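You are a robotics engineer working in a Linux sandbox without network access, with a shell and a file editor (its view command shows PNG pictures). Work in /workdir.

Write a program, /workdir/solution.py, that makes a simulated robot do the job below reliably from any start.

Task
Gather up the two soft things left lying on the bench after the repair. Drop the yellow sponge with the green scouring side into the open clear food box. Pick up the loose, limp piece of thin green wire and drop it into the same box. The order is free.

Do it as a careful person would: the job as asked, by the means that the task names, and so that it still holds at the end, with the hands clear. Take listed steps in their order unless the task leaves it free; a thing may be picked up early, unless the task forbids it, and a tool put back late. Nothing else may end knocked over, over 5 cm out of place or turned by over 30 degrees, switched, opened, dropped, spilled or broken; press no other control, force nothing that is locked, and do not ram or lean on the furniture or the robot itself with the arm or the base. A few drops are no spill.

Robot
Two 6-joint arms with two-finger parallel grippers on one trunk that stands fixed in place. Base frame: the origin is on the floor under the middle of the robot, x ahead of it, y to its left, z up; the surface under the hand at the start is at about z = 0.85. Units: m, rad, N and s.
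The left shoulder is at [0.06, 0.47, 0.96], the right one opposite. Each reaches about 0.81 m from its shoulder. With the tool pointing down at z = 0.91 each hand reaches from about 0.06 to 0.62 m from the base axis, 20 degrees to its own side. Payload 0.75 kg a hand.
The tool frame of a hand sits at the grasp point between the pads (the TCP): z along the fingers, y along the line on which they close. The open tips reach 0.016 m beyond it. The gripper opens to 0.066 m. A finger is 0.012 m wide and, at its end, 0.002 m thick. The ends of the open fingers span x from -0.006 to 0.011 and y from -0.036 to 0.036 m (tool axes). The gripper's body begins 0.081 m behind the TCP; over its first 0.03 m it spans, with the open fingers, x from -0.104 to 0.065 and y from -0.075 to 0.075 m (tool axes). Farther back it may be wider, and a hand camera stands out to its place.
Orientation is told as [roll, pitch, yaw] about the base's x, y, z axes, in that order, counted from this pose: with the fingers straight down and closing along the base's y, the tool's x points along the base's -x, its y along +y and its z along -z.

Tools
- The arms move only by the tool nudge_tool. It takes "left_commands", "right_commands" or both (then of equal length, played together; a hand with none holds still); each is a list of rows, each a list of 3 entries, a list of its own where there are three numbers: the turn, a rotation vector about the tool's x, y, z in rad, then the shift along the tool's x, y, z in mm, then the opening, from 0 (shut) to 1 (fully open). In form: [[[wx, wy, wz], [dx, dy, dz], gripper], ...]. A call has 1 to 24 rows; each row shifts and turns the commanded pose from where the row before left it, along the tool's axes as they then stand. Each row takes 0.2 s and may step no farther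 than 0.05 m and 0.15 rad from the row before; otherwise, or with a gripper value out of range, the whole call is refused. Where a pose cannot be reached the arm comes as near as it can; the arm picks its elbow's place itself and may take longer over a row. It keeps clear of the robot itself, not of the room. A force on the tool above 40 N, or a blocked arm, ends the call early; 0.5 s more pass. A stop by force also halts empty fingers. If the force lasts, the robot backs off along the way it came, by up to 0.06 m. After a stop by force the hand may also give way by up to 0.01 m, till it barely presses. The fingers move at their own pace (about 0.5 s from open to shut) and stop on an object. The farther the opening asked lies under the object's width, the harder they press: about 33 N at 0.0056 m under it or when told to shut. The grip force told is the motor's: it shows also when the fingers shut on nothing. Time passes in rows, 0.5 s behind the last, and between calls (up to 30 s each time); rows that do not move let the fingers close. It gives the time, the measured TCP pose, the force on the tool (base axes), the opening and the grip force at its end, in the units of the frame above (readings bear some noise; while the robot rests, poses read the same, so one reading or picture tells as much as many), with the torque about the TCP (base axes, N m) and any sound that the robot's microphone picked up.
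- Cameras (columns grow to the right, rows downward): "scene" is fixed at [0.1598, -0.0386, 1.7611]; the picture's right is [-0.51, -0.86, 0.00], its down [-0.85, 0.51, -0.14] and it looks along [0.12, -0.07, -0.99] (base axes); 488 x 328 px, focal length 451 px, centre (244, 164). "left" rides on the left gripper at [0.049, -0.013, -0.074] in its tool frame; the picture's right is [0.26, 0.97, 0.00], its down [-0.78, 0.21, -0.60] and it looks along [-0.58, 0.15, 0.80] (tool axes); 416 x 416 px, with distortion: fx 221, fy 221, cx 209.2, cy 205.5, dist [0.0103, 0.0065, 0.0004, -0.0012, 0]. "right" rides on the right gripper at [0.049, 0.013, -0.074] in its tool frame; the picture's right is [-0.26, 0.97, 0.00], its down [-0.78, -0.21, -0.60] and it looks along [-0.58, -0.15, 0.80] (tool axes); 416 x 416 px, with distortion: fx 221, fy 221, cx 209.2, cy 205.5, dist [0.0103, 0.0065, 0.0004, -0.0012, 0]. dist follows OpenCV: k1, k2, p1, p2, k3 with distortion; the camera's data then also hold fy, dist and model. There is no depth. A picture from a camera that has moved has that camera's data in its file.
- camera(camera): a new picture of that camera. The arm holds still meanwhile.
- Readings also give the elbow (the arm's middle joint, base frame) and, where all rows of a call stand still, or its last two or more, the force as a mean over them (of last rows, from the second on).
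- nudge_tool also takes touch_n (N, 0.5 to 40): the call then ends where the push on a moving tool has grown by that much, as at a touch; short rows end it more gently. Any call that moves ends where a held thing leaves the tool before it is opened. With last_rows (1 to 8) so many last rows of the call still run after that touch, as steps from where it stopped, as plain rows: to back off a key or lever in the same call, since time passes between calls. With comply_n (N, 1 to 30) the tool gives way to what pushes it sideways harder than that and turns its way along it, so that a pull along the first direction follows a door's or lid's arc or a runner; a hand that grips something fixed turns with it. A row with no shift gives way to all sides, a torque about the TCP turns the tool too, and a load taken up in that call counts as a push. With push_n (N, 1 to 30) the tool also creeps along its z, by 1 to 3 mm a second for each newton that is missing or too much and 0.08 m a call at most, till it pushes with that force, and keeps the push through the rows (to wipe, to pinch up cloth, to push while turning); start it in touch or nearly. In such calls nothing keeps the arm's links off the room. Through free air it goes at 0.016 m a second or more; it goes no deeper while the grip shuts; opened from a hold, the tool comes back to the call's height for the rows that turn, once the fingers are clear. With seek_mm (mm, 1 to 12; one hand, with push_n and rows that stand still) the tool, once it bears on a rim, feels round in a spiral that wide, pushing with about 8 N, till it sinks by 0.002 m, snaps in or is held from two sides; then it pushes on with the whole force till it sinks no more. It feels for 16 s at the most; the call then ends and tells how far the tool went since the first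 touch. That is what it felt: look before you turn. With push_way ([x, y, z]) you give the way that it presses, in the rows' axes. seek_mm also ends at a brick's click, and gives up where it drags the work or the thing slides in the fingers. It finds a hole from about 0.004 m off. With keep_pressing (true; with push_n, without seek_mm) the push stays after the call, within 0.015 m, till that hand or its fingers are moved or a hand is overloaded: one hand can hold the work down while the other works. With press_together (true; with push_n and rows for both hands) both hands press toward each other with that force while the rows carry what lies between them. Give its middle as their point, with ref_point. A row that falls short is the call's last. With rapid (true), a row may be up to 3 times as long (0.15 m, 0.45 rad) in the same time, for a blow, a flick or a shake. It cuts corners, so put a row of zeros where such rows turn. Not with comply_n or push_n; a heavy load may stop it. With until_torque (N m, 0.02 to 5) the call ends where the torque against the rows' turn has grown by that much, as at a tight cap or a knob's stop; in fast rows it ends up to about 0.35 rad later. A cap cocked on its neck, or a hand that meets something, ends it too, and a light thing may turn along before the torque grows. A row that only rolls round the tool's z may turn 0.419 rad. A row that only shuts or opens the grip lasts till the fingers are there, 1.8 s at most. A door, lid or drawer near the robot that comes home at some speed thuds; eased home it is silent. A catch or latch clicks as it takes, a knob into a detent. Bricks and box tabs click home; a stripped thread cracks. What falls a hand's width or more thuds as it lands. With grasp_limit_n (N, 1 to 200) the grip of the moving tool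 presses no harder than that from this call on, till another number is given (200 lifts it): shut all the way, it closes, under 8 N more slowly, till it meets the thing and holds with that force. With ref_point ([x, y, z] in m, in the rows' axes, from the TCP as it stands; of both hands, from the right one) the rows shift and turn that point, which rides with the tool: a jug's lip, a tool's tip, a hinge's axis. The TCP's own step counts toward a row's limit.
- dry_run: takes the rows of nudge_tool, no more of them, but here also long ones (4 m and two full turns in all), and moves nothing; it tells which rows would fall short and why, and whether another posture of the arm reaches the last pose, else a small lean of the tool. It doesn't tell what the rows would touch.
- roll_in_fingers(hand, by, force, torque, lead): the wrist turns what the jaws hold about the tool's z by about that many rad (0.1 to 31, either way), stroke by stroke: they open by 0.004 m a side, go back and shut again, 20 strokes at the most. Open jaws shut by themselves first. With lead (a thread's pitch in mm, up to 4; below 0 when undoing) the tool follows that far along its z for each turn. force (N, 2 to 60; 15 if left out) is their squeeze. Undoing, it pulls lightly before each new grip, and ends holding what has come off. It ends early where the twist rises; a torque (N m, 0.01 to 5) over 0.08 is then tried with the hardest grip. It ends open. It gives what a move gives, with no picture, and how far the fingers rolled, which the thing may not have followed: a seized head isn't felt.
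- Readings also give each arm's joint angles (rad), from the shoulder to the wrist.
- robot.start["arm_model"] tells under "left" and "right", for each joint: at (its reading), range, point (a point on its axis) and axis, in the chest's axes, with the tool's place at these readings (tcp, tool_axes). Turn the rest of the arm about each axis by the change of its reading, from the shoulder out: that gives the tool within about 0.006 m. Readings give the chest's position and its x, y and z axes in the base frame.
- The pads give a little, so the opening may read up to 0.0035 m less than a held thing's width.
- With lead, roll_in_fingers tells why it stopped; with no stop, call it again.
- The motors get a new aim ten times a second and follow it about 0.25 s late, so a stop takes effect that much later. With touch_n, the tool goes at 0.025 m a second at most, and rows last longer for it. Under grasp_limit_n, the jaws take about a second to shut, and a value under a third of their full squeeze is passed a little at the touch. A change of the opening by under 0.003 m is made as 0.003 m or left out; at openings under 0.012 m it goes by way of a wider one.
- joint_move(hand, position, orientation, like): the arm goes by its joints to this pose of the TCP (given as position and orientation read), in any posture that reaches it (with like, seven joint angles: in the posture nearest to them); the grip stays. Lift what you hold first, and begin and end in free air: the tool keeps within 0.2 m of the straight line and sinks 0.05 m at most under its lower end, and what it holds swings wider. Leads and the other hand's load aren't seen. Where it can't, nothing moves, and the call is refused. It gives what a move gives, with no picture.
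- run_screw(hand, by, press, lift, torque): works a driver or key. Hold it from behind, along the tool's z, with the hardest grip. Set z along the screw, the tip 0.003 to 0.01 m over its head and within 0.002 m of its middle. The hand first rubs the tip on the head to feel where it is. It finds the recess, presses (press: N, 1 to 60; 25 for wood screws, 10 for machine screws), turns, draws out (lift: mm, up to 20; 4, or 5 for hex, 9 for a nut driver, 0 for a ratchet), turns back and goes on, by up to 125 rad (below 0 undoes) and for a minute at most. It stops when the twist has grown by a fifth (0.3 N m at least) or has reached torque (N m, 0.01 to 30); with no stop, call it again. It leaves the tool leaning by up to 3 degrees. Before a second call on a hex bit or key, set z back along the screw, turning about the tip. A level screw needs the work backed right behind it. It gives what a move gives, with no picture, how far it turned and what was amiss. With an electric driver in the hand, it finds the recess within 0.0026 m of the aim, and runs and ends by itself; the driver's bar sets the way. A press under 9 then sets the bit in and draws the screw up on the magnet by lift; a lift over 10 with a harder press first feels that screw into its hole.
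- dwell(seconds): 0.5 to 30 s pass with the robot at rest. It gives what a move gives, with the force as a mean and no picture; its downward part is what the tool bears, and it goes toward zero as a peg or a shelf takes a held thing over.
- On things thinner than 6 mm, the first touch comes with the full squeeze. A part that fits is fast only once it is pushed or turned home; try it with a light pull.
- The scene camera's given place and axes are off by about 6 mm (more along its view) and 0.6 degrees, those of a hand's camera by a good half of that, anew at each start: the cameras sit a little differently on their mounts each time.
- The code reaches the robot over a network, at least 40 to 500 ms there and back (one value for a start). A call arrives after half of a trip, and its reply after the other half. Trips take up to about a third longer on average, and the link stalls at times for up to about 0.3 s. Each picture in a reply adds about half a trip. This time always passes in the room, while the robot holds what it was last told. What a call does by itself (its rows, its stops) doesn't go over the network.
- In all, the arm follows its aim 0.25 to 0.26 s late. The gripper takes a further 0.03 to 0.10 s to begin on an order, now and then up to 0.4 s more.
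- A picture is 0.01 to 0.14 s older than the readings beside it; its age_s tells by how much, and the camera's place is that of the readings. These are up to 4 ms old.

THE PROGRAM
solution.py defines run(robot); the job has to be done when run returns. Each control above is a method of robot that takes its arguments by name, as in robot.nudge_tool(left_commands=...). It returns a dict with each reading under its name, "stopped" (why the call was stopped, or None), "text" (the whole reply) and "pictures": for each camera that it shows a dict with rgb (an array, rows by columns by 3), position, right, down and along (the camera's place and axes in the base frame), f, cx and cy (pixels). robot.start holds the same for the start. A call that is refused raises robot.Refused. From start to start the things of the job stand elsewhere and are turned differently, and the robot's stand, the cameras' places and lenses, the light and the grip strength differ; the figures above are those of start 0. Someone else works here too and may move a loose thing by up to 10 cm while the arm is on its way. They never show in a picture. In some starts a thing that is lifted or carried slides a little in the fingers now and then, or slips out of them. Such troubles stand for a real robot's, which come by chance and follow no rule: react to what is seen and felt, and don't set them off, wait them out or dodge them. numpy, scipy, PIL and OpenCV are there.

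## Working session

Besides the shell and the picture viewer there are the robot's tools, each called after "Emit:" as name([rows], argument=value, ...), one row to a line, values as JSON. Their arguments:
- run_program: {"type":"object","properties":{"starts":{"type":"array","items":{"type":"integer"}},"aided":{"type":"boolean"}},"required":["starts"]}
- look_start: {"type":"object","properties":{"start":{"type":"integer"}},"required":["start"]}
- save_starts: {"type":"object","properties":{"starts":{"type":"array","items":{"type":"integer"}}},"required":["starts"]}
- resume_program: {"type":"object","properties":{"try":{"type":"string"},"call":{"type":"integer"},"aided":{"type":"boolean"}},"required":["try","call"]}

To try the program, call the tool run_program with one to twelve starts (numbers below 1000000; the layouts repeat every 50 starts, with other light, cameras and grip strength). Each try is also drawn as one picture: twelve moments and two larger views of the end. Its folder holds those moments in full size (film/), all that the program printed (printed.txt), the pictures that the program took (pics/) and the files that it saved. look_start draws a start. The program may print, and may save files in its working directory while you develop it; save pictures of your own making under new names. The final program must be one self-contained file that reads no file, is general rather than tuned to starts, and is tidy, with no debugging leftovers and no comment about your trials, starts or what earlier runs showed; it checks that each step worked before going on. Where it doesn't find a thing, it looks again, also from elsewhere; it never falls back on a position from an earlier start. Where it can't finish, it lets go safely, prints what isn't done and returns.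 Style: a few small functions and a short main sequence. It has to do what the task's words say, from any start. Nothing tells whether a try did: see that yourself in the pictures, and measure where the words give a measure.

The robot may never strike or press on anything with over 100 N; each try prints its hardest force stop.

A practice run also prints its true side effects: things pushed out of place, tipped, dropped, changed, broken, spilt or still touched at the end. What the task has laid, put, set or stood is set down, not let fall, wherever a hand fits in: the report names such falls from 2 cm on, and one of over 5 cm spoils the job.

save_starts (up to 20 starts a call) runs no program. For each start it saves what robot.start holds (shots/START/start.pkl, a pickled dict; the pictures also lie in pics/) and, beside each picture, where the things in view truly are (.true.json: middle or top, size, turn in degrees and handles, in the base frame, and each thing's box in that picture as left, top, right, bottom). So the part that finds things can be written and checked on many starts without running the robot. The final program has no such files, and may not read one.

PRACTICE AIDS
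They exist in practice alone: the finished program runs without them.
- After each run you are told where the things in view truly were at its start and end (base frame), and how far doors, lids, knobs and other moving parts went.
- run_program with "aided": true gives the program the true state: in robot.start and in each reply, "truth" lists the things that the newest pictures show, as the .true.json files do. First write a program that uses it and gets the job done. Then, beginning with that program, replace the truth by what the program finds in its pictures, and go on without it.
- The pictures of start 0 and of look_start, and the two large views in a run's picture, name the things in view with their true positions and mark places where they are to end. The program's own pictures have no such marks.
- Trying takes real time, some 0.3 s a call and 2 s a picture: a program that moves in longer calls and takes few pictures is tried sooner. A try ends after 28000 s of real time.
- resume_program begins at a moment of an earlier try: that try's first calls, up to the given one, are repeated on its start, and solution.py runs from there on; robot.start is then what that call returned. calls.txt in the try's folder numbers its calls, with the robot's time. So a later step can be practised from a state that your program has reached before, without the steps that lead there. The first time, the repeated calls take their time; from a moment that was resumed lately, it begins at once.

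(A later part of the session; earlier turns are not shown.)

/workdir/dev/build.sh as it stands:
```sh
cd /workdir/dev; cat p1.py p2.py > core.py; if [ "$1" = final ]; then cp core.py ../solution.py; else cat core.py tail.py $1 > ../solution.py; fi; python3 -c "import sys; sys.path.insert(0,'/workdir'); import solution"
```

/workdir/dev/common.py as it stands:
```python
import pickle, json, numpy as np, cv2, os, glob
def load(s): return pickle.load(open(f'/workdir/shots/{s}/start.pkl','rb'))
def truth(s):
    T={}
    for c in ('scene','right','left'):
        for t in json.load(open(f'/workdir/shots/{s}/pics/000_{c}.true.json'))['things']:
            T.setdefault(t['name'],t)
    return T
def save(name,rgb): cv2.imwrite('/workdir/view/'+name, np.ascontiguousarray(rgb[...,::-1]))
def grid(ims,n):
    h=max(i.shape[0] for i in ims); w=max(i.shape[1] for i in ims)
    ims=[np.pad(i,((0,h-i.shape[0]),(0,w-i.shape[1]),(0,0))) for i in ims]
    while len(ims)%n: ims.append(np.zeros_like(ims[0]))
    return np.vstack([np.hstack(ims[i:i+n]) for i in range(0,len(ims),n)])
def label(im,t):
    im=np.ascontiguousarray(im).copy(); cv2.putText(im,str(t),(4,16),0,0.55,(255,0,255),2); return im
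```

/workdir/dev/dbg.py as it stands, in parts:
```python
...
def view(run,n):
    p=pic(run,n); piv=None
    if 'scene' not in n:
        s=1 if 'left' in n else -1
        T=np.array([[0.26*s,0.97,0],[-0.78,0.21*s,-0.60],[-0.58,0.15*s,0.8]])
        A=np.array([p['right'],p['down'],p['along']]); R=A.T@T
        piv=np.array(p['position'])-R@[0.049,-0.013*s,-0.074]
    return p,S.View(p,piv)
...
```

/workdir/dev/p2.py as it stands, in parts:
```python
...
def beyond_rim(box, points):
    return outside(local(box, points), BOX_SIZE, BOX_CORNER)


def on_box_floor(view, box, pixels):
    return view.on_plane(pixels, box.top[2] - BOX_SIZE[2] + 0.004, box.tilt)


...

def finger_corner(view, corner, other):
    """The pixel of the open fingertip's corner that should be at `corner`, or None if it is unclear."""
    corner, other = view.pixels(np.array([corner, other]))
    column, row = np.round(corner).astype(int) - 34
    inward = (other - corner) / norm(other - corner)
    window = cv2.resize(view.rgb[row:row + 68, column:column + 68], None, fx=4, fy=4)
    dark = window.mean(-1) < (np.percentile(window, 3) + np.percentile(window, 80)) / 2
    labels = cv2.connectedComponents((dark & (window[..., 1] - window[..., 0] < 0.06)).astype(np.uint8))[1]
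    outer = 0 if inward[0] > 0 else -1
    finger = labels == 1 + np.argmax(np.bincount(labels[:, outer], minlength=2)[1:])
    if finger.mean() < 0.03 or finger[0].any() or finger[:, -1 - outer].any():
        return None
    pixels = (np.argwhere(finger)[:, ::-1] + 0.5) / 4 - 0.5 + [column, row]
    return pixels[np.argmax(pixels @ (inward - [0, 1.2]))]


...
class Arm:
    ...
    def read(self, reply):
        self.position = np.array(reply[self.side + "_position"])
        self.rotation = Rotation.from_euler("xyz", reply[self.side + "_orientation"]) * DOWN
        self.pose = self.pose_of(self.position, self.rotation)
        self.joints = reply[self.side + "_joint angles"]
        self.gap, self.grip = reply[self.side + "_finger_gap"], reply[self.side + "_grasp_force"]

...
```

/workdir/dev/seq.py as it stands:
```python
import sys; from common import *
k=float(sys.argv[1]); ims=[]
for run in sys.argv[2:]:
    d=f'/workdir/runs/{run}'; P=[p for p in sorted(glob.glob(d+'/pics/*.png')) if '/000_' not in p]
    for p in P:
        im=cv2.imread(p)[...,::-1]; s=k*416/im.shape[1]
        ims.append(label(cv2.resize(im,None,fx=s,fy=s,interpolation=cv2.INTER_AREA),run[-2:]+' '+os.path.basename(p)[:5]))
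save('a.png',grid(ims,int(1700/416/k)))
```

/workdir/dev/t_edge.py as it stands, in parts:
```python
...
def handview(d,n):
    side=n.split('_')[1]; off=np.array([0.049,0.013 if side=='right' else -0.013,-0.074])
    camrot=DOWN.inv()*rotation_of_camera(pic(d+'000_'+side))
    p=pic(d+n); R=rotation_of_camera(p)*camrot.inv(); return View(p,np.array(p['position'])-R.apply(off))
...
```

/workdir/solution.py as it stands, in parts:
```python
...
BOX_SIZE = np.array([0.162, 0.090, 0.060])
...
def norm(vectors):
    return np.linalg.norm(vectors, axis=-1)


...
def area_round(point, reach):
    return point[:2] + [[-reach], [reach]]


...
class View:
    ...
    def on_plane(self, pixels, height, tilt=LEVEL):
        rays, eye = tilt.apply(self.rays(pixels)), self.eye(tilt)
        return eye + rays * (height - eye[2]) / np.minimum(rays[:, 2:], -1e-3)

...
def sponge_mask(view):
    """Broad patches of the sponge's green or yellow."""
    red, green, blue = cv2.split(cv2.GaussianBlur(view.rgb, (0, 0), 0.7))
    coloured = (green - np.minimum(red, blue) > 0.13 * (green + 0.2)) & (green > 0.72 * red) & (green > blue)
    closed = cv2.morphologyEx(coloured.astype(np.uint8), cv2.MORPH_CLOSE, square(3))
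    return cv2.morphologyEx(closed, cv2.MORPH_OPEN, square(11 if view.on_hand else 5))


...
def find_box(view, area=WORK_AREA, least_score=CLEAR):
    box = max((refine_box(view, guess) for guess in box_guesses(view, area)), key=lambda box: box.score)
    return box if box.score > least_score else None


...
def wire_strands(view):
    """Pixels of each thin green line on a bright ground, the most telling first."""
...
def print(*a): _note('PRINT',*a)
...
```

```bash
cd /workdir/dev; python3 - <<'E'
s=open('p2.py').read()
old=s[s.index('def on_box_floor'):s.index('def finger_corner')]
new='''def on_floor(view, box, pixels):
    return view.on_plane(pixels, box.top[2] - BOX_SIZE[2] + 0.004, box.tilt)


def shows_inside(view, box, pixels):
    """Whether all the pixels lie within the box's mouth, or on its floor as seen through a wall."""
    in_mouth = view.on_plane(pixels, box.top[2], box.tilt)
    return np.minimum(beyond_rim(box, in_mouth), beyond_rim(box, on_floor(view, box, pixels))).max() < 0


def sponge_is_in(view, box):
    patches = cv2.findContours(sponge_mask(view), cv2.RETR_EXTERNAL, cv2.CHAIN_APPROX_NONE)[0]
    return any(shows_inside(view, box, pixels) for pixels in patches
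               if norm(np.ptp(on_floor(view, box, pixels), axis=0)) > 0.08)


def wire_is_in(view, box):
    return any(shows_inside(view, box, pixels) for pixels in wire_strands(view)
               if np.median(beyond_rim(box, on_floor(view, box, pixels))) < -0.011)


'''
open('p2.py','w').write(s.replace(old,new))
E
sh build.sh final; grep -n "ATTEMPTS" ../solution.py; grep -c harness ../solution.py; awk 'length>116{print FNR": "length}' ../solution.py; python3 - <<'E'
import sys; sys.path.insert(0,'/workdir/dev')
from t_edge import *
d='/workdir/runs/068_start8045/pics/'
for n in ('084_right','136_right','046_right','009_right'):
    v=handview(d,n); b=find_box(v,area_round(np.array([0.369,-0.022,0]),0.04)); print(n,sponge_is_in(v,b),wire_is_in(v,b))
E
```

```text
55:ATTEMPTS, PATIENCE = 24, 8              # in all; at one thing before turning to the other
986:    for _ in range(ATTEMPTS):
0
084_right True True
136_right True True
046_right False True
009_right False False
```

Emit:
run_program(starts=[9000,9001,9002,9003,9004,9005,9006,9007,9008,9009,9048,9049])

```text
start 9000: the program ran to its end; ended at 108 s after 78 calls; force stops 0; side effects: none; picture: runs/076_start9000/film.png
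truly, at the start (base frame, m): sponge middle [0.412, -0.216, 0.866]; food box middle [0.344, -0.074, 0.88], turned -15.0 degrees; green wire middle [0.513, -0.168, 0.851]
truly, at the end (base frame, m): sponge middle [0.345, -0.073, 0.872]; food box middle [0.344, -0.074, 0.88], turned -15.0 degrees; throttle slider middle [0.587, -0.542, 0.892], slid to -0.0 (shut 0.0, open 0.04); transmitter power switch middle [0.595, -0.588, 0.892], slid to 0.0 (shut 0.0, open 0.012); steering wheel middle [0.607, -0.65, 0.894], turned to 45.0 degrees (shut 0.0, open 90.0)
truly, parts that move: steering wheel turns from 0 (shut) to 90 (open) degrees: 45 at the start, 45 to 45 on the way, 45 at the end; front left wheel turns from 0 (shut) to 360 (open) degrees: -0 at the start, -0 to -0 on the way, -0 at the end; suspension arm turns from 0 (shut) to 7 (open) degrees: -0 at the start, -0 to -0 on the way, -0 at the end; servo lead turns from 0 (shut) to 50 (open) degrees: -0 at the start, -0 to -0 on the way, -0 at the end; servo lead turns from 0 (shut) to 50 (open) degrees: 0 at the start, 0 to 0 on the way, 0 at the end; suspension arm turns from 0 (shut) to 7 (open) degrees: -0 at the start, -0 to -0 on the way, -0 at the end; servo lead turns from 0 (shut) to 50 (open) degrees: -0 at the start, -0 to -0 on the way, -0 at the end; rear left wheel turns from 0 (shut) to 360 (open) degrees: -0 at the start, -0 to -0 on the way, -0 at the end

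start 9001: the program ran to its end; ended at 123 s after 85 calls; force stops 0; side effects: none; picture: runs/076_start9001/film.png
truly, at the start (base frame, m): sponge middle [0.394, -0.33, 0.866]; food box middle [0.381, -0.017, 0.88], turned 140.0 degrees; green wire middle [0.513, -0.218, 0.851]; front left wheel middle [0.687, -0.152, 0.88], turned to -0.0 degrees (shut 0.0, open 360.0)
truly, at the end (base frame, m): sponge middle [0.381, -0.02, 0.871]; food box middle [0.379, -0.02, 0.88], turned 139.0 degrees; throttle slider middle [0.587, -0.592, 0.892], slid to -0.0 (shut 0.0, open 0.04); transmitter power switch middle [0.595, -0.638, 0.892], slid to 0.0 (shut 0.0, open 0.012); steering wheel middle [0.607, -0.7, 0.894], turned to 45.0 degrees (shut 0.0, open 90.0)
truly, parts that move: front left wheel turns from 0 (shut) to 360 (open) degrees: -0 at the start, -0 to -0 on the way, -0 at the end; throttle slider slides from 0 (shut) to 40 (open) mm: -0 at the start, -0 to -0 on the way, -0 at the end; transmitter power switch slides from 0 (shut) to 12 (open) mm: 0 at the start, 0 to 0 on the way, 0 at the end; steering wheel turns from 0 (shut) to 90 (open) degrees: 45 at the start, 45 to 45 on the way, 45 at the end; suspension arm turns from 0 (shut) to 7 (open) degrees: -0 at the start, -0 to -0 on the way, -0 at the end; servo lead turns from 0 (shut) to 50 (open) degrees: 0 at the start, 0 to 0 on the way, 0 at the end; servo lead turns from 0 (shut) to 50 (open) degrees: -0 at the start, -0 to -0 on the way, -0 at the end; steering knuckle turns from 0 (shut) to 16 (open) degrees: 0 at the start, 0 to 0 on the way, 0 at the end

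start 9002: the program ran to its end; ended at 96 s after 71 calls; force stops 0; side effects: none; picture: runs/076_start9002/film.png
truly, at the start (base frame, m): sponge middle [0.357, -0.137, 0.866]; food box middle [0.471, 0.025, 0.88], turned 51.0 degrees; green wire middle [0.563, -0.118, 0.851]
truly, at the end (base frame, m): sponge middle [0.477, 0.031, 0.872]; food box middle [0.471, 0.025, 0.88], turned 51.0 degrees
truly, parts that move: front left wheel turns from 0 (shut) to 360 (open) degrees: -0 at the start, -0 to -0 on the way, -0 at the end; suspension arm turns from 0 (shut) to 7 (open) degrees: -0 at the start, -0 to -0 on the way, -0 at the end; servo lead turns from 0 (shut) to 50 (open) degrees: -0 at the start, -0 to -0 on the way, -0 at the end; steering knuckle turns from 0 (shut) to 16 (open) degrees: 0 at the start, 0 to 0 on the way, 0 at the end; front right wheel turns from 0 (shut) to 360 (open) degrees: 0 at the start, 0 to 0 on the way, 0 at the end; pickup wheel turns from 0 (shut) to 360 (open) degrees: -0 at the start, -0 to -0 on the way, -0 at the end; suspension arm turns from 0 (shut) to 7 (open) degrees: -0 at the start, -0 to -0 on the way, -0 at the end; motor fan turns from 0 (shut) to 360 (open) degrees: -0 at the start, -0 to -0 on the way, -0 at the end

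start 9003: the program ran to its end; ended at 118 s after 74 calls; force stops 0; side effects: none; picture: runs/076_start9003/film.png
truly, at the start (base frame, m): sponge middle [0.478, -0.358, 0.866]; food box middle [0.436, -0.038, 0.88], turned 5.0 degrees; green wire middle [0.513, -0.168, 0.851]; front left wheel middle [0.687, -0.102, 0.88], turned to -0.0 degrees (shut 0.0, open 360.0)
truly, at the end (base frame, m): sponge middle [0.44, -0.038, 0.872]; food box middle [0.436, -0.038, 0.88], turned 5.0 degrees; throttle slider middle [0.587, -0.542, 0.892], slid to -0.0 (shut 0.0, open 0.04); transmitter power switch middle [0.595, -0.588, 0.892], slid to 0.0 (shut 0.0, open 0.012); steering wheel middle [0.607, -0.65, 0.894], turned to 45.0 degrees (shut 0.0, open 90.0)
truly, parts that move: front left wheel turns from 0 (shut) to 360 (open) degrees: -0 at the start, -0 to -0 on the way, -0 at the end; throttle slider slides from 0 (shut) to 40 (open) mm: -0 at the start, -0 to -0 on the way, -0 at the end; steering wheel turns from 0 (shut) to 90 (open) degrees: 45 at the start, 45 to 45 on the way, 45 at the end; suspension arm turns from 0 (shut) to 7 (open) degrees: -0 at the start, -0 to -0 on the way, -0 at the end; servo lead turns from 0 (shut) to 50 (open) degrees: -0 at the start, -0 to -0 on the way, -0 at the end; suspension arm turns from 0 (shut) to 7 (open) degrees: -0 at the start, -0 to -0 on the way, -0 at the end; servo lead turns from 0 (shut) to 50 (open) degrees: -0 at the start, -0 to -0 on the way, -0 at the end; steering knuckle turns from 0 (shut) to 16 (open) degrees: 0 at the start, 0 to 0 on the way, 0 at the end

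start 9004: the program ran to its end; ended at 447 s after 318 calls; force stops 0; side effects: none; picture: runs/076_start9004/film.png
truly, at the start (base frame, m): sponge middle [0.326, -0.251, 0.866]; food box middle [0.46, 0.059, 0.88], turned 150.0 degrees; green wire middle [0.513, -0.068, 0.851]
truly, at the end (base frame, m): sponge middle [0.463, 0.058, 0.872]; food box middle [0.46, 0.059, 0.88], turned 150.0 degrees; transmitter power switch middle [0.595, -0.488, 0.892], slid to 0.0 (shut 0.0, open 0.012); throttle slider middle [0.587, -0.442, 0.892], slid to -0.0 (shut 0.0, open 0.04); steering wheel middle [0.607, -0.55, 0.894], turned to 45.0 degrees (shut 0.0, open 90.0); marker cone middle [0.565, -0.725, 0.871], turned -67.0 degrees; marker cone middle [0.605, -0.655, 0.871], turned -90.0 degrees
truly, parts that move: front left wheel turns from 0 (shut) to 360 (open) degrees: -0 at the start, -0 to -0 on the way, -0 at the end; servo lead turns from 0 (shut) to 50 (open) degrees: -0 at the start, -0 to -0 on the way, -0 at the end; servo lead turns from 0 (shut) to 50 (open) degrees: 0 at the start, 0 to 0 on the way, 0 at the end; suspension arm turns from 0 (shut) to 7 (open) degrees: -0 at the start, -0 to -0 on the way, -0 at the end; suspension arm turns from 0 (shut) to 7 (open) degrees: -0 at the start, -0 to -0 on the way, -0 at the end; motor fan turns from 0 (shut) to 360 (open) degrees: -0 at the start, -0 to -0 on the way, -0 at the end; rear left wheel turns from 0 (shut) to 360 (open) degrees: -0 at the start, -0 to -0 on the way, -0 at the end; steering knuckle turns from 0 (shut) to 16 (open) degrees: 0 at the start, 0 to 0 on the way, 0 at the end
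Starting over: the wire does not lie where it was sighted

start 9005: the program ran to its end; ended at 119 s after 81 calls; force stops 0; side effects: none; picture: runs/076_start9005/film.png
truly, at the start (base frame, m): sponge middle [0.426, -0.361, 0.866]; food box middle [0.385, -0.027, 0.88], turned -146.0 degrees; green wire middle [0.513, -0.218, 0.851]; front left wheel middle [0.687, -0.152, 0.88], turned to -0.0 degrees (shut 0.0, open 360.0)
truly, at the end (base frame, m): sponge middle [0.389, -0.027, 0.872]; food box middle [0.385, -0.027, 0.88], turned -146.0 degrees; throttle slider middle [0.587, -0.592, 0.892], slid to -0.0 (shut 0.0, open 0.04); used cable tie middle [0.581, 0.564, 0.852], turned -70.0 degrees; transmitter power switch middle [0.595, -0.638, 0.892], slid to 0.0 (shut 0.0, open 0.012); spare shock absorber middle [0.604, 0.638, 0.856], turned -78.0 degrees; steering wheel middle [0.607, -0.7, 0.894], turned to 45.0 degrees (shut 0.0, open 90.0)
truly, parts that move: front left wheel turns from 0 (shut) to 360 (open) degrees: -0 at the start, -0 to -0 on the way, -0 at the end; throttle slider slides from 0 (shut) to 40 (open) mm: -0 at the start, -0 to -0 on the way, -0 at the end; transmitter power switch slides from 0 (shut) to 12 (open) mm: 0 at the start, 0 to 0 on the way, 0 at the end; suspension arm turns from 0 (shut) to 7 (open) degrees: -0 at the start, -0 to -0 on the way, -0 at the end; suspension arm turns from 0 (shut) to 7 (open) degrees: -0 at the start, -0 to -0 on the way, -0 at the end; servo lead turns from 0 (shut) to 50 (open) degrees: -0 at the start, -0 to -0 on the way, -0 at the end; servo lead turns from 0 (shut) to 50 (open) degrees: 0 at the start, 0 to 0 on the way, 0 at the end; steering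 knuckle turns from 0 (shut) to 16 (open) degrees: 0 at the start, 0 to 0 on the way, 0 at the end

start 9006: the program ran to its end; ended at 108 s after 74 calls; force stops 0; side effects: none; picture: runs/076_start9006/film.png
truly, at the start (base frame, m): sponge middle [0.486, -0.276, 0.866]; food box middle [0.427, 0.036, 0.88], turned -153.0 degrees; green wire middle [0.563, -0.168, 0.851]; steering wheel middle [0.657, -0.65, 0.894], turned to 45.0 degrees (shut 0.0, open 90.0); transmitter power switch middle [0.645, -0.588, 0.892], slid to 0.0 (shut 0.0, open 0.012); marker cone middle [0.615, -0.825, 0.871], turned -67.0 degrees; marker cone middle [0.655, -0.755, 0.871], turned -90.0 degrees; radio transmitter middle [0.696, -0.6, 0.893], turned -90.0 degrees; marker cone middle [0.665, -0.865, 0.871], turned -44.0 degrees
truly, at the end (base frame, m): sponge middle [0.434, 0.04, 0.872]; food box middle [0.427, 0.036, 0.88], turned -152.0 degrees; throttle slider middle [0.637, -0.542, 0.892], slid to -0.0 (shut 0.0, open 0.04)
truly, parts that move: steering wheel turns from 0 (shut) to 90 (open) degrees: 45 at the start, 45 to 45 on the way, 45 at the end; transmitter power switch slides from 0 (shut) to 12 (open) mm: 0 at the start, 0 to 0 on the way, 0 at the end; servo lead turns from 0 (shut) to 50 (open) degrees: -0 at the start, -0 to -0 on the way, -0 at the end; steering knuckle turns from 0 (shut) to 16 (open) degrees: 0 at the start, 0 to 0 on the way, 0 at the end; front right wheel turns from 0 (shut) to 360 (open) degrees: 0 at the start, 0 to 0 on the way, 0 at the end; rear left wheel turns from 0 (shut) to 360 (open) degrees: -0 at the start, -0 to -0 on the way, -0 at the end; battery strap turns from 180 (shut) to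 0 (open) degrees: -0 at the start, -0 to -0 on the way, -0 at the end; pickup wheel turns from 0 (shut) to 360 (open) degrees: -0 at the start, -0 to -0 on the way, -0 at the end

start 9007: the program ran to its end; ended at 118 s after 72 calls; force stops 0; side effects: none; picture: runs/076_start9007/film.png
truly, at the start (base frame, m): sponge middle [0.471, -0.352, 0.866]; food box middle [0.443, -0.02, 0.88], turned 74.0 degrees; green wire middle [0.563, -0.218, 0.851]
truly, at the end (base frame, m): sponge middle [0.445, -0.01, 0.872]; food box middle [0.443, -0.02, 0.88], turned 74.0 degrees
truly, parts that move: front left wheel turns from 0 (shut) to 360 (open) degrees: -0 at the start, -0 to -0 on the way, -0 at the end; suspension arm turns from 0 (shut) to 7 (open) degrees: -0 at the start, -0 to -0 on the way, -0 at the end; servo lead turns from 0 (shut) to 50 (open) degrees: -0 at the start, -0 to -0 on the way, -0 at the end; steering knuckle turns from 0 (shut) to 16 (open) degrees: 0 at the start, 0 to 0 on the way, 0 at the end; front right wheel turns from 0 (shut) to 360 (open) degrees: 0 at the start, 0 to 0 on the way, 0 at the end; pickup wheel turns from 0 (shut) to 360 (open) degrees: -0 at the start, -0 to -0 on the way, -0 at the end; suspension arm turns from 0 (shut) to 7 (open) degrees: -0 at the start, -0 to -0 on the way, -0 at the end; battery strap turns from 180 (shut) to 0 (open) degrees: -0 at the start, -0 to -0 on the way, -0 at the end

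start 9008: the program ran to its end; ended at 116 s after 89 calls; force stops 0; side effects: none; picture: runs/076_start9008/film.png
truly, at the start (base frame, m): sponge middle [0.402, -0.213, 0.866]; food box middle [0.373, 0.035, 0.88], turned 124.0 degrees; green wire middle [0.513, -0.118, 0.851]
truly, at the end (base frame, m): sponge middle [0.371, 0.043, 0.872]; food box middle [0.374, 0.035, 0.88], turned 125.0 degrees; throttle slider middle [0.587, -0.492, 0.892], slid to -0.0 (shut 0.0, open 0.04); transmitter power switch middle [0.595, -0.538, 0.892], slid to 0.0 (shut 0.0, open 0.012); steering wheel middle [0.607, -0.6, 0.894], turned to 45.0 degrees (shut 0.0, open 90.0)
truly, parts that move: throttle slider slides from 0 (shut) to 40 (open) mm: -0 at the start, -0 to -0 on the way, -0 at the end; front left wheel turns from 0 (shut) to 360 (open) degrees: -0 at the start, -0 to -0 on the way, -0 at the end; suspension arm turns from 0 (shut) to 7 (open) degrees: -0 at the start, -0 to -0 on the way, -0 at the end; servo lead turns from 0 (shut) to 50 (open) degrees: -0 at the start, -0 to -0 on the way, -0 at the end; servo lead turns from 0 (shut) to 50 (open) degrees: 0 at the start, 0 to 0 on the way, 0 at the end; steering knuckle turns from 0 (shut) to 16 (open) degrees: 0 at the start, 0 to 0 on the way, 0 at the end; front right wheel turns from 0 (shut) to 360 (open) degrees: 0 at the start, 0 to 0 on the way, 0 at the end; pickup wheel turns from 0 (shut) to 360 (open) degrees: -0 at the start, -0 to -0 on the way, -0 at the end

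start 9009: the program ran to its end; ended at 192 s after 124 calls; force stops 0; side effects: none; picture: runs/076_start9009/film.png
truly, at the start (base frame, m): sponge middle [0.421, -0.337, 0.866]; food box middle [0.381, 0.115, 0.88], turned -81.0 degrees; green wire middle [0.563, -0.118, 0.851]; throttle slider middle [0.637, -0.492, 0.892], slid to -0.0 (shut 0.0, open 0.04); transmitter power switch middle [0.645, -0.538, 0.892], slid to 0.0 (shut 0.0, open 0.012)
truly, at the end (base frame, m): sponge middle [0.38, 0.112, 0.872]; food box middle [0.38, 0.115, 0.88], turned -81.0 degrees
truly, parts that move: throttle slider slides from 0 (shut) to 40 (open) mm: -0 at the start, -0 to -0 on the way, -0 at the end; transmitter power switch slides from 0 (shut) to 12 (open) mm: 0 at the start, 0 to 0 on the way, 0 at the end; front left wheel turns from 0 (shut) to 360 (open) degrees: -0 at the start, -0 to -0 on the way, -0 at the end; rear left wheel turns from 0 (shut) to 360 (open) degrees: -0 at the start, -0 to -0 on the way, -0 at the end; pickup wheel turns from 0 (shut) to 360 (open) degrees: -0 at the start, -0 to -0 on the way, -0 at the end; servo lead turns from 0 (shut) to 50 (open) degrees: -0 at the start, -0 to -0 on the way, -0 at the end; servo lead turns from 0 (shut) to 50 (open) degrees: 0 at the start, 0 to 0 on the way, 0 at the end; suspension arm turns from 0 (shut) to 7 (open) degrees: -0 at the start, -0 to -0 on the way, -0 at the end

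start 9048: the program ran to its end; ended at 123 s after 79 calls; force stops 0; side effects: none; picture: runs/076_start9048/film.png
truly, at the start (base frame, m): sponge middle [0.425, -0.308, 0.866]; food box middle [0.29, 0.06, 0.88], turned -76.0 degrees; green wire middle [0.463, -0.168, 0.851]; front left wheel middle [0.637, -0.102, 0.88], turned to -0.0 degrees (shut 0.0, open 360.0); steering knuckle middle [0.642, -0.097, 0.881], turned to 0.0 degrees (shut 0.0, open 16.0); suspension arm middle [0.664, -0.079, 0.874], turned to -0.0 degrees (shut 0.0, open 7.0); pickup wheel middle [0.693, 0.156, 0.878], turned to -0.0 degrees (shut 0.0, open 360.0)
truly, at the end (base frame, m): sponge middle [0.289, 0.06, 0.872]; food box middle [0.29, 0.06, 0.88], turned -76.0 degrees; throttle slider middle [0.537, -0.542, 0.892], slid to -0.0 (shut 0.0, open 0.04); transmitter power switch middle [0.545, -0.588, 0.892], slid to 0.0 (shut 0.0, open 0.012); steering wheel middle [0.557, -0.65, 0.894], turned to 45.0 degrees (shut 0.0, open 90.0); radio transmitter middle [0.596, -0.6, 0.893], turned -90.0 degrees; marker cone middle [0.555, -0.755, 0.871], turned -90.0 degrees
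truly, parts that move: front left wheel turns from 0 (shut) to 360 (open) degrees: -0 at the start, -0 to -0 on the way, -0 at the end; steering knuckle turns from 0 (shut) to 16 (open) degrees: 0 at the start, 0 to 0 on the way, 0 at the end; suspension arm turns from 0 (shut) to 7 (open) degrees: -0 at the start, -0 to -0 on the way, -0 at the end; pickup wheel turns from 0 (shut) to 360 (open) degrees: -0 at the start, -0 to -0 on the way, -0 at the end; throttle slider slides from 0 (shut) to 40 (open) mm: -0 at the start, -0 to -0 on the way, -0 at the end; suspension arm turns from 0 (shut) to 7 (open) degrees: -0 at the start, -0 to -0 on the way, -0 at the end; suspension arm turns from 0 (shut) to 7 (open) degrees: -0 at the start, -0 to -0 on the way, -0 at the end; servo lead turns from 0 (shut) to 50 (open) degrees: -0 at the start, -0 to -0 on the way, -0 at the end

start 9049: the program ran to its end; ended at 233 s after 184 calls; force stops 0; side effects: none; picture: runs/076_start9049/film.png
truly, at the start (base frame, m): sponge middle [0.489, -0.246, 0.866]; food box middle [0.424, 0.043, 0.88], turned -11.0 degrees; marker cone middle [0.615, -0.775, 0.871], turned -67.0 degrees; steering wheel middle [0.657, -0.6, 0.894], turned to 45.0 degrees (shut 0.0, open 90.0); marker cone middle [0.655, -0.705, 0.871], turned -90.0 degrees; marker cone middle [0.665, -0.815, 0.871], turned -44.0 degrees; radio transmitter middle [0.696, -0.55, 0.893], turned -90.0 degrees; marker cone middle [0.63, -0.935, 0.871], turned -21.0 degrees
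truly, at the end (base frame, m): sponge middle [0.431, 0.044, 0.881]; food box middle [0.421, 0.046, 0.88], turned -9.0 degrees; green wire middle [0.42, 0.057, 0.858]
truly, parts that move: steering wheel turns from 0 (shut) to 90 (open) degrees: 45 at the start, 45 to 45 on the way, 45 at the end; front left wheel turns from 0 (shut) to 360 (open) degrees: -0 at the start, -0 to -0 on the way, -0 at the end; suspension arm turns from 0 (shut) to 7 (open) degrees: -0 at the start, -0 to -0 on the way, -0 at the end; suspension arm turns from 0 (shut) to 7 (open) degrees: -0 at the start, -0 to -0 on the way, -0 at the end; motor fan turns from 0 (shut) to 360 (open) degrees: -0 at the start, -0 to -0 on the way, -0 at the end; rear left wheel turns from 0 (shut) to 360 (open) degrees: -0 at the start, -0 to -0 on the way, -0 at the end; steering knuckle turns from 0 (shut) to 16 (open) degrees: 0 at the start, 0 to 0 on the way, 0 at the end; front right wheel turns from 0 (shut) to 360 (open) degrees: 0 at the start, 0 to 0 on the way, 0 at the end
Starting over: the fingers missed the wire
```

```bash
cd /workdir/dev; cp ../solution.py solution_076.py; python3 chk.py 076; cp ../view/a.png ../view/b.png; python3 seq.py 0.42 076_start9004; cp ../view/a.png ../view/c.png;  python3 seq.py 0.5 076_start9049
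```

```text
076_start9000 5 scene pics 
076_start9001 5 scene pics 
076_start9002 5 scene pics 
076_start9003 5 scene pics 
076_start9004 10 scene pics the wire does not lie where it was sighted
076_start9005 7 scene pics 
076_start9006 5 scene pics 
076_start9007 5 scene pics 
076_start9008 9 scene pics 
076_start9009 7 scene pics 
076_start9048 9 scene pics 
076_start9049 9 scene pics the fingers missed the wire
```

View /workdir/view/b.png

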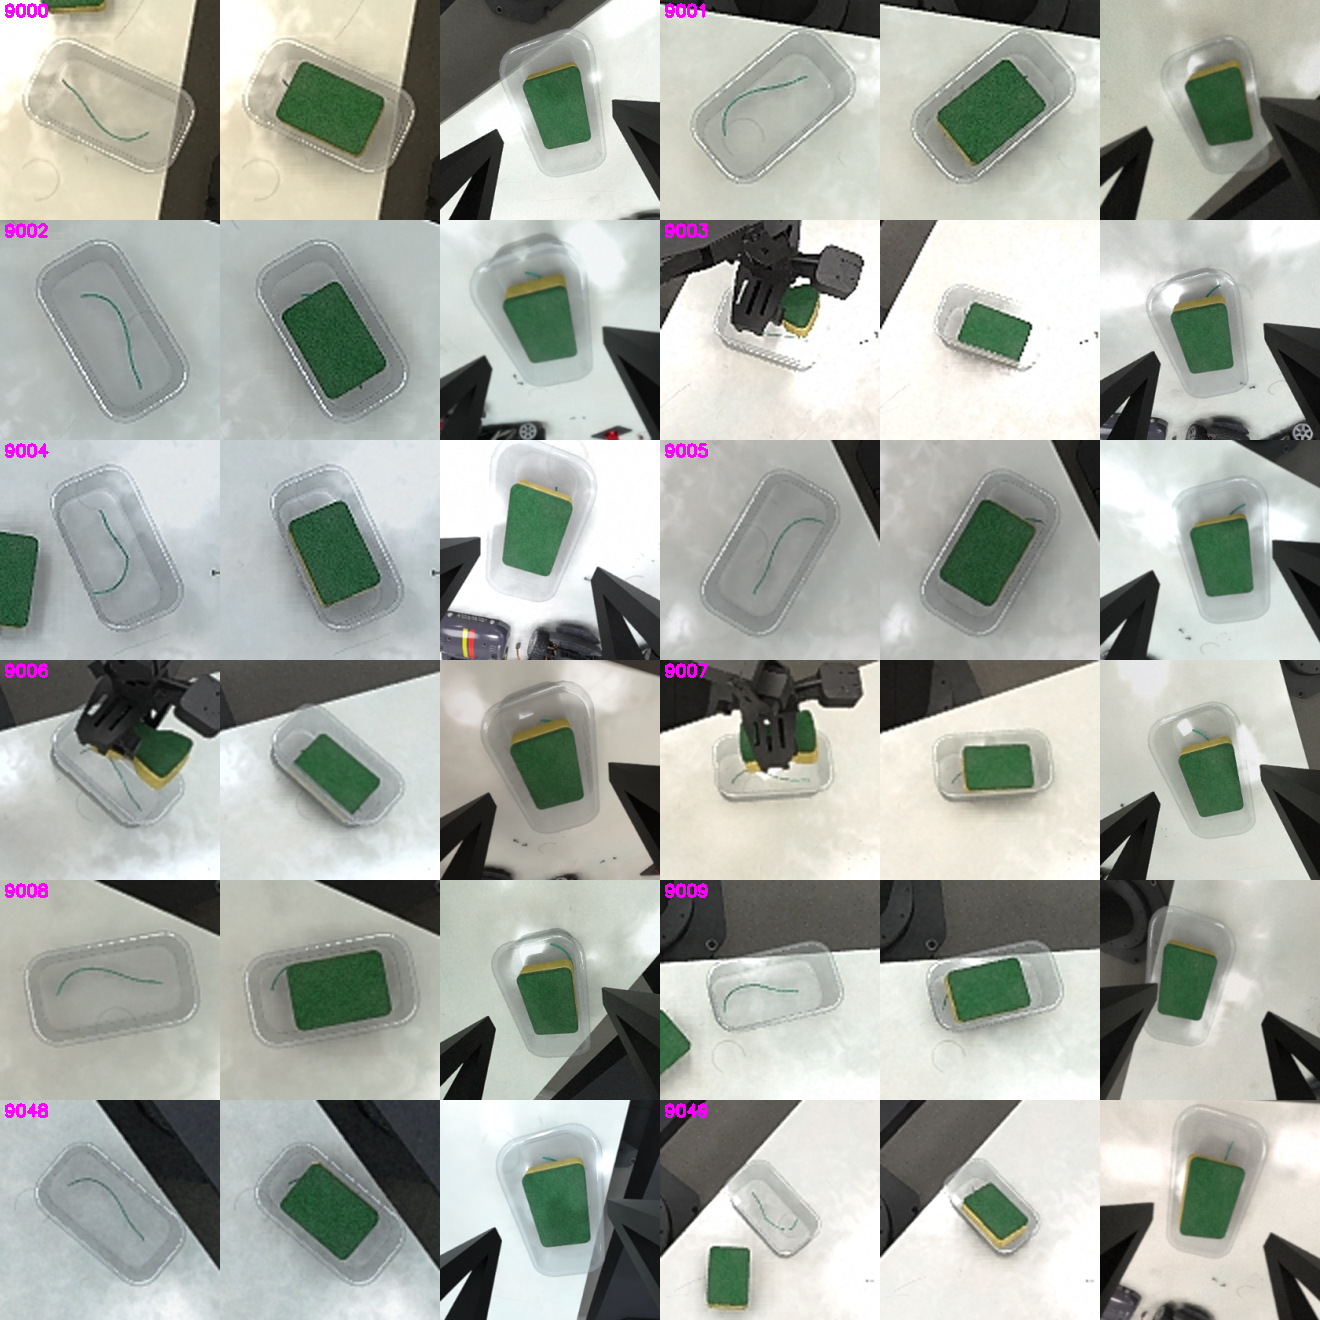

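View /workdir/view/c.png

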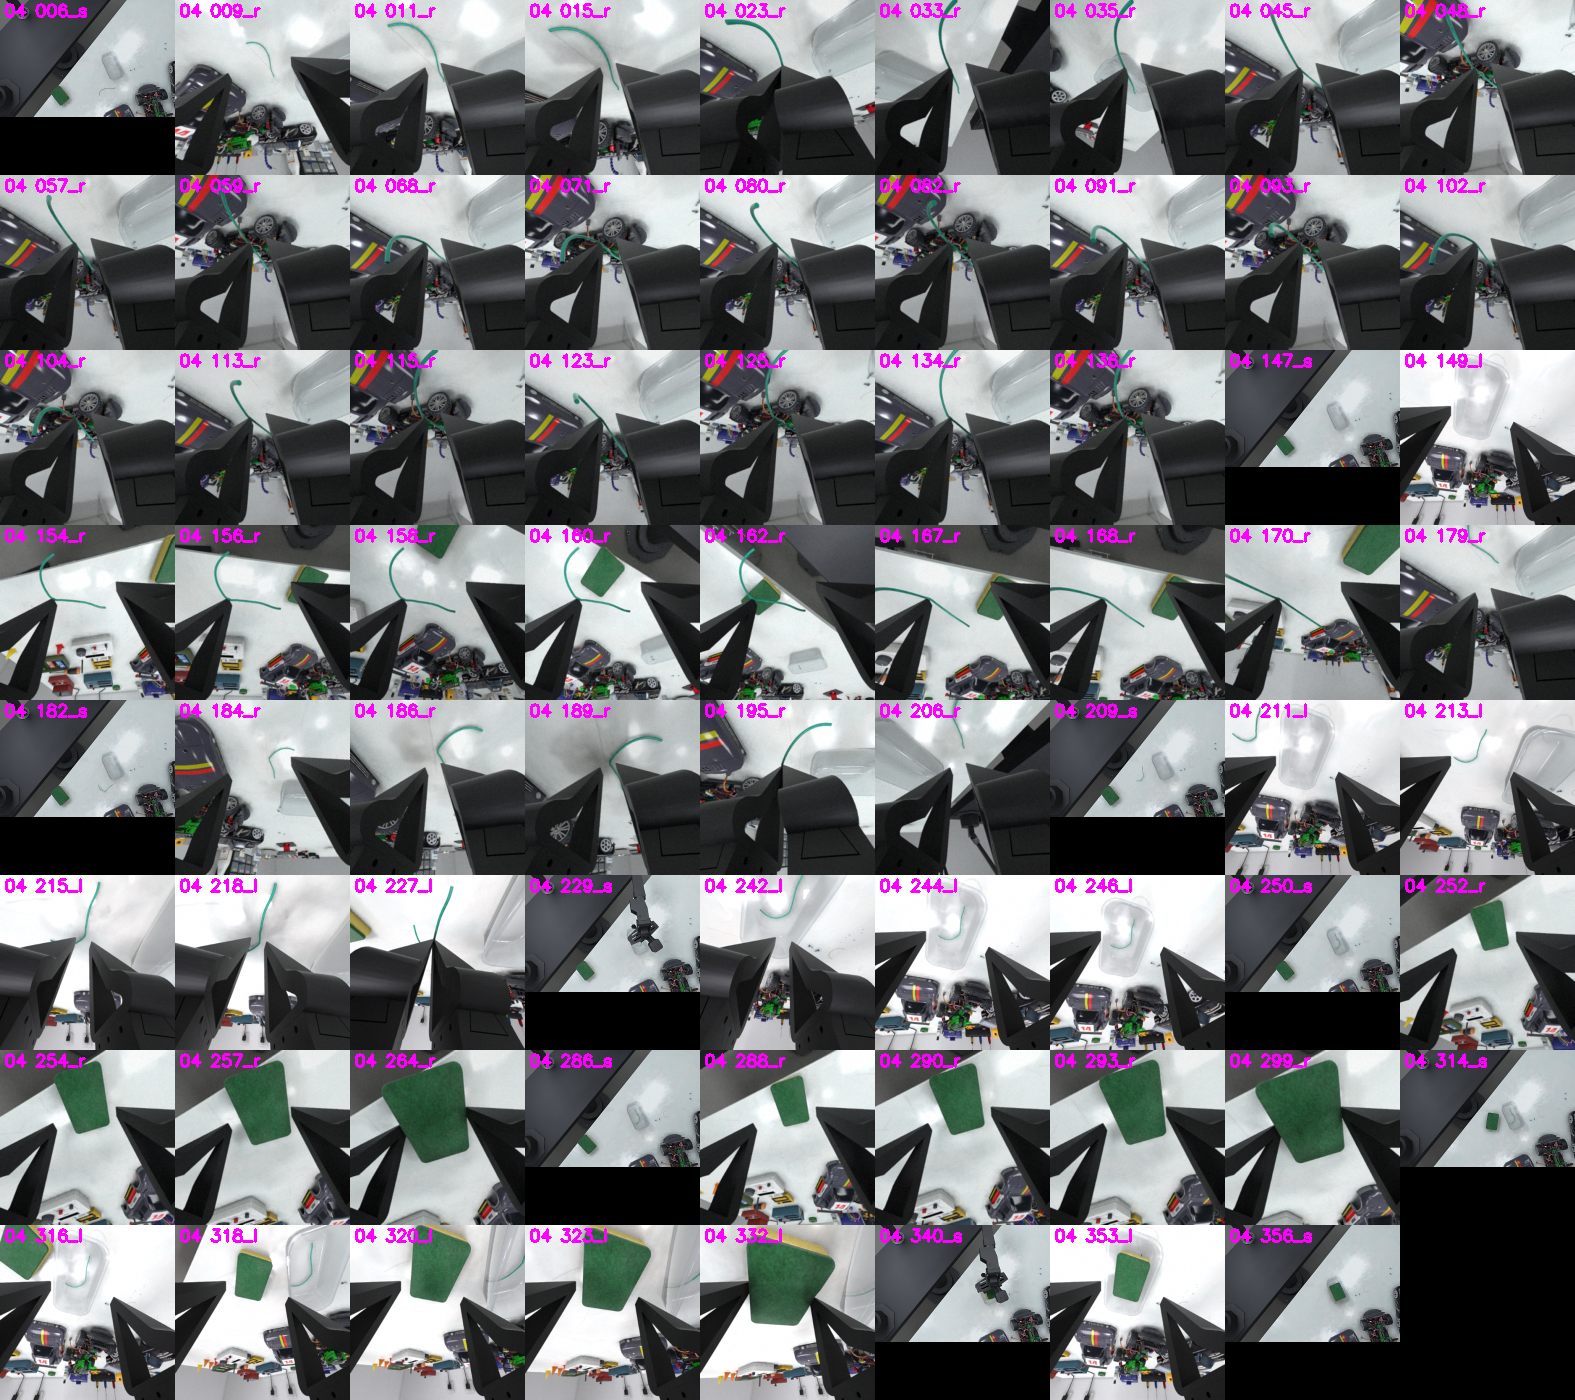

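View /workdir/view/a.png

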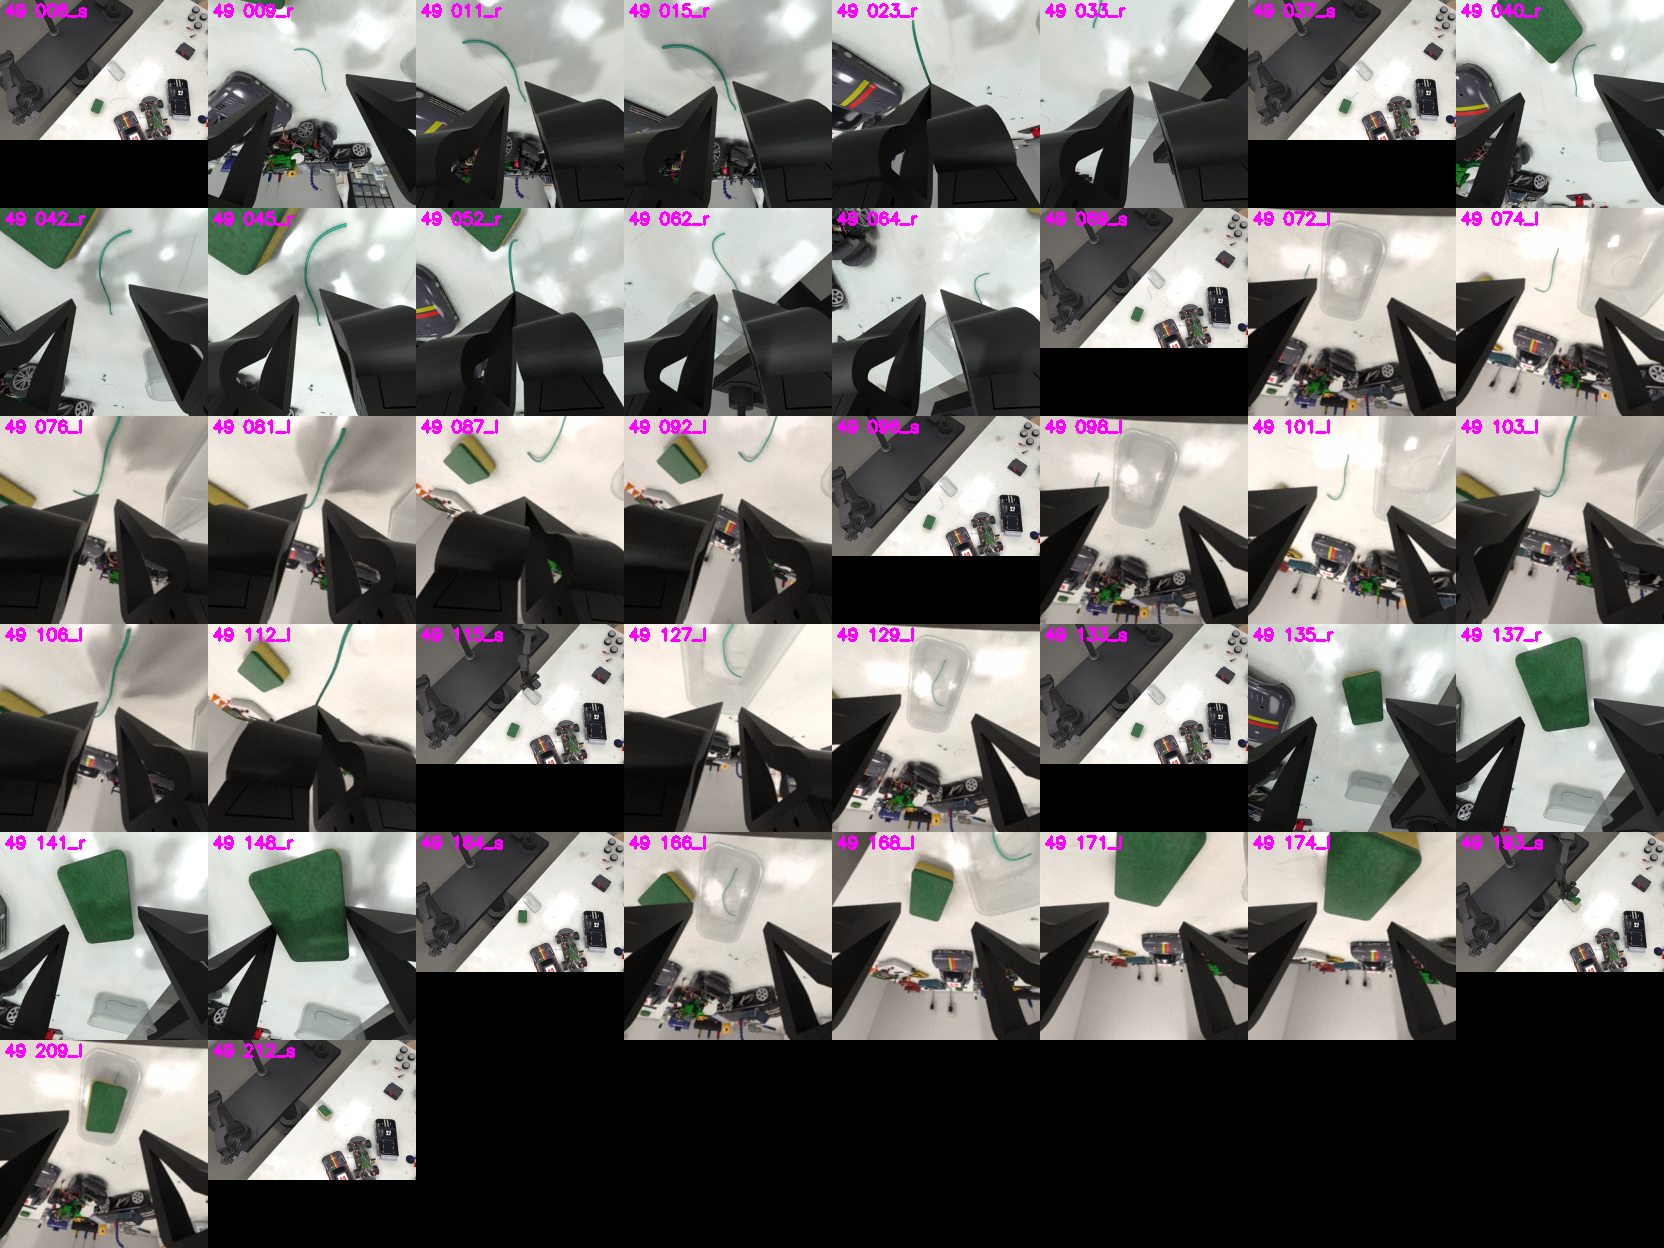

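```bash
cd /workdir/runs; for f in */notes.txt; do n=$(grep -c "go<wire_clings\|wire_clings<is_loaded" $f); m=$(grep -c " work_on_bench<empty_hand" $f); if [ $m -gt 0 ]; then echo "$f $m"; fi; done; echo; for d in 04[6-9]_* 05*_* 06[0-8]_* 076_*; do n=$(wc -l < $d/calls.txt); if [ $n -gt 165 ]; then echo -n "$d:$n "; fi; done; echo; sed -n 18,62p 076_start9004/calls.txt | tr '\n' ';'; ls /workdir/dev
```

```text
026_start17/notes.txt 4
026_start2/notes.txt 6
027_start16/notes.txt 3
027_start17/notes.txt 2
028_start17/notes.txt 28
028_start2/notes.txt 3
031_start16/notes.txt 1
031_start17/notes.txt 3
032_start25/notes.txt 3
032_start4/notes.txt 1
033_start56/notes.txt 1
033_start57/notes.txt 2
033_start62/notes.txt 60
034_start50/notes.txt 2
034_start54/notes.txt 6
034_start59/notes.txt 7
034_start66/notes.txt 9
034_start73/notes.txt 1
040_start109/notes.txt 4
048_start301/notes.txt 1
048_start304/notes.txt 1

047_start2092:192 047_start3138:472 047_start49:170 048_start304:520 048_start310:169 051_start3138:166 060_start8004:171 068_start8045:497 076_start9004:318 076_start9049:184 
18 26.0 s nudge_tool;19 26.1 s camera;20 29.6 s nudge_tool;21 31.5 s nudge_tool;22 32.7 s nudge_tool;23 33.7 s nudge_tool;24 34.5 s nudge_tool;25 35.9 s nudge_tool;26 37.7 s nudge_tool;27 37.7 s camera;28 39.2 s nudge_tool;29 39.2 s camera;30 40.7 s nudge_tool;31 43.9 s nudge_tool;32 46.3 s nudge_tool;33 48.7 s nudge_tool;34 51.3 s nudge_tool;35 53.2 s nudge_tool;36 55.5 s nudge_tool;37 55.5 s camera;38 57.0 s nudge_tool;39 57.0 s camera;40 58.5 s nudge_tool;41 60.9 s nudge_tool;42 63.2 s nudge_tool;43 65.8 s nudge_tool;44 67.8 s nudge_tool;45 70.2 s nudge_tool;46 70.3 s camera;47 71.7 s nudge_tool;48 71.8 s camera;49 73.3 s nudge_tool;50 75.7 s nudge_tool;51 78.0 s nudge_tool;52 81.0 s nudge_tool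;53 83.0 s nudge_tool;54 85.5 s nudge_tool;55 85.5 s camera;56 87.0 s nudge_tool;57 87.1 s camera;58 88.5 s nudge_tool;59 90.9 s nudge_tool;60 93.3 s nudge_tool;61 95.3 s nudge_tool;62 97.2 s nudge_tool;a7.py
b1.py
b2.py
boxset.pkl
build.sh
bx.py
chk.py
cl.py
common.py
core.py
cover.py
cover2.py
crop.py
ct.pkl
ct.py
ct2.pkl
ct2.py
dbg.py
dbg3138.py
e1.py
e2.py
e3.py
e4.py
e5.py
e6.py
e7.py
e8.py
edge.py
f1.py
f2.py
faint.py
fin.py
fs.pkl
fs.py
g1.py
g2.py
g3.py
g4.py
g5.py
g6.py
geo.py
handset.pkl
in.pkl
jumps.py
lat.py
motion.py
ov.py
p1.py
p1_044.py
p1_047.py
p1_053.py
p1_062.py
p1_old.py
p2.py
p2_040.py
p2_043.py
p2_044.py
p2_047.py
p2_053.py
p2_062.py
p2_old.py
pics.py
pinch.py
pinch2.py
pinch3.py
piv.py
plain.pkl
r1.py
ranks.pkl
rel.py
rng.py
sceneset.pkl
seq.py
solution_047.py
solution_052.py
solution_053.py
solution_061.py
solution_062.py
solution_068.py
solution_076.py
stats_x.py
stick.py
stick2.py
summ.py
t1.py
t10.py
t11.py
t12.py
t2.py
t3.py
t4.py
t5.py
t6.py
t7.py
t8.py
t9.py
t_edge.py
t_in.py
t_plain.py
tail.py
thr.py
w1.py
w2.py
wp.py
wr.py
x1.py
x2.py
x3.py
x4.py
x5.py
x6.py
x7.py
x8.py
xh.py
zp.pkl
zp.py
zs.py
```

```bash
cd /workdir/dev; python3 - <<'E'
from common import *
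d='/workdir/runs/076_start9004/pics/'
ims=[]
for n in ['023_right','033_right','045_right','057_right','134_right','154_right','167_right','170_right']:
    im=cv2.imread(d+n+'.png')[...,::-1]
    x0=150 if int(n[:3])<150 else 80
    ims.append(label(cv2.resize(im[110:240,x0:x0+130],None,fx=3,fy=3,interpolation=cv2.INTER_CUBIC),n))
save('a.png',grid(ims,4))
E
```

```text
(no output)
```

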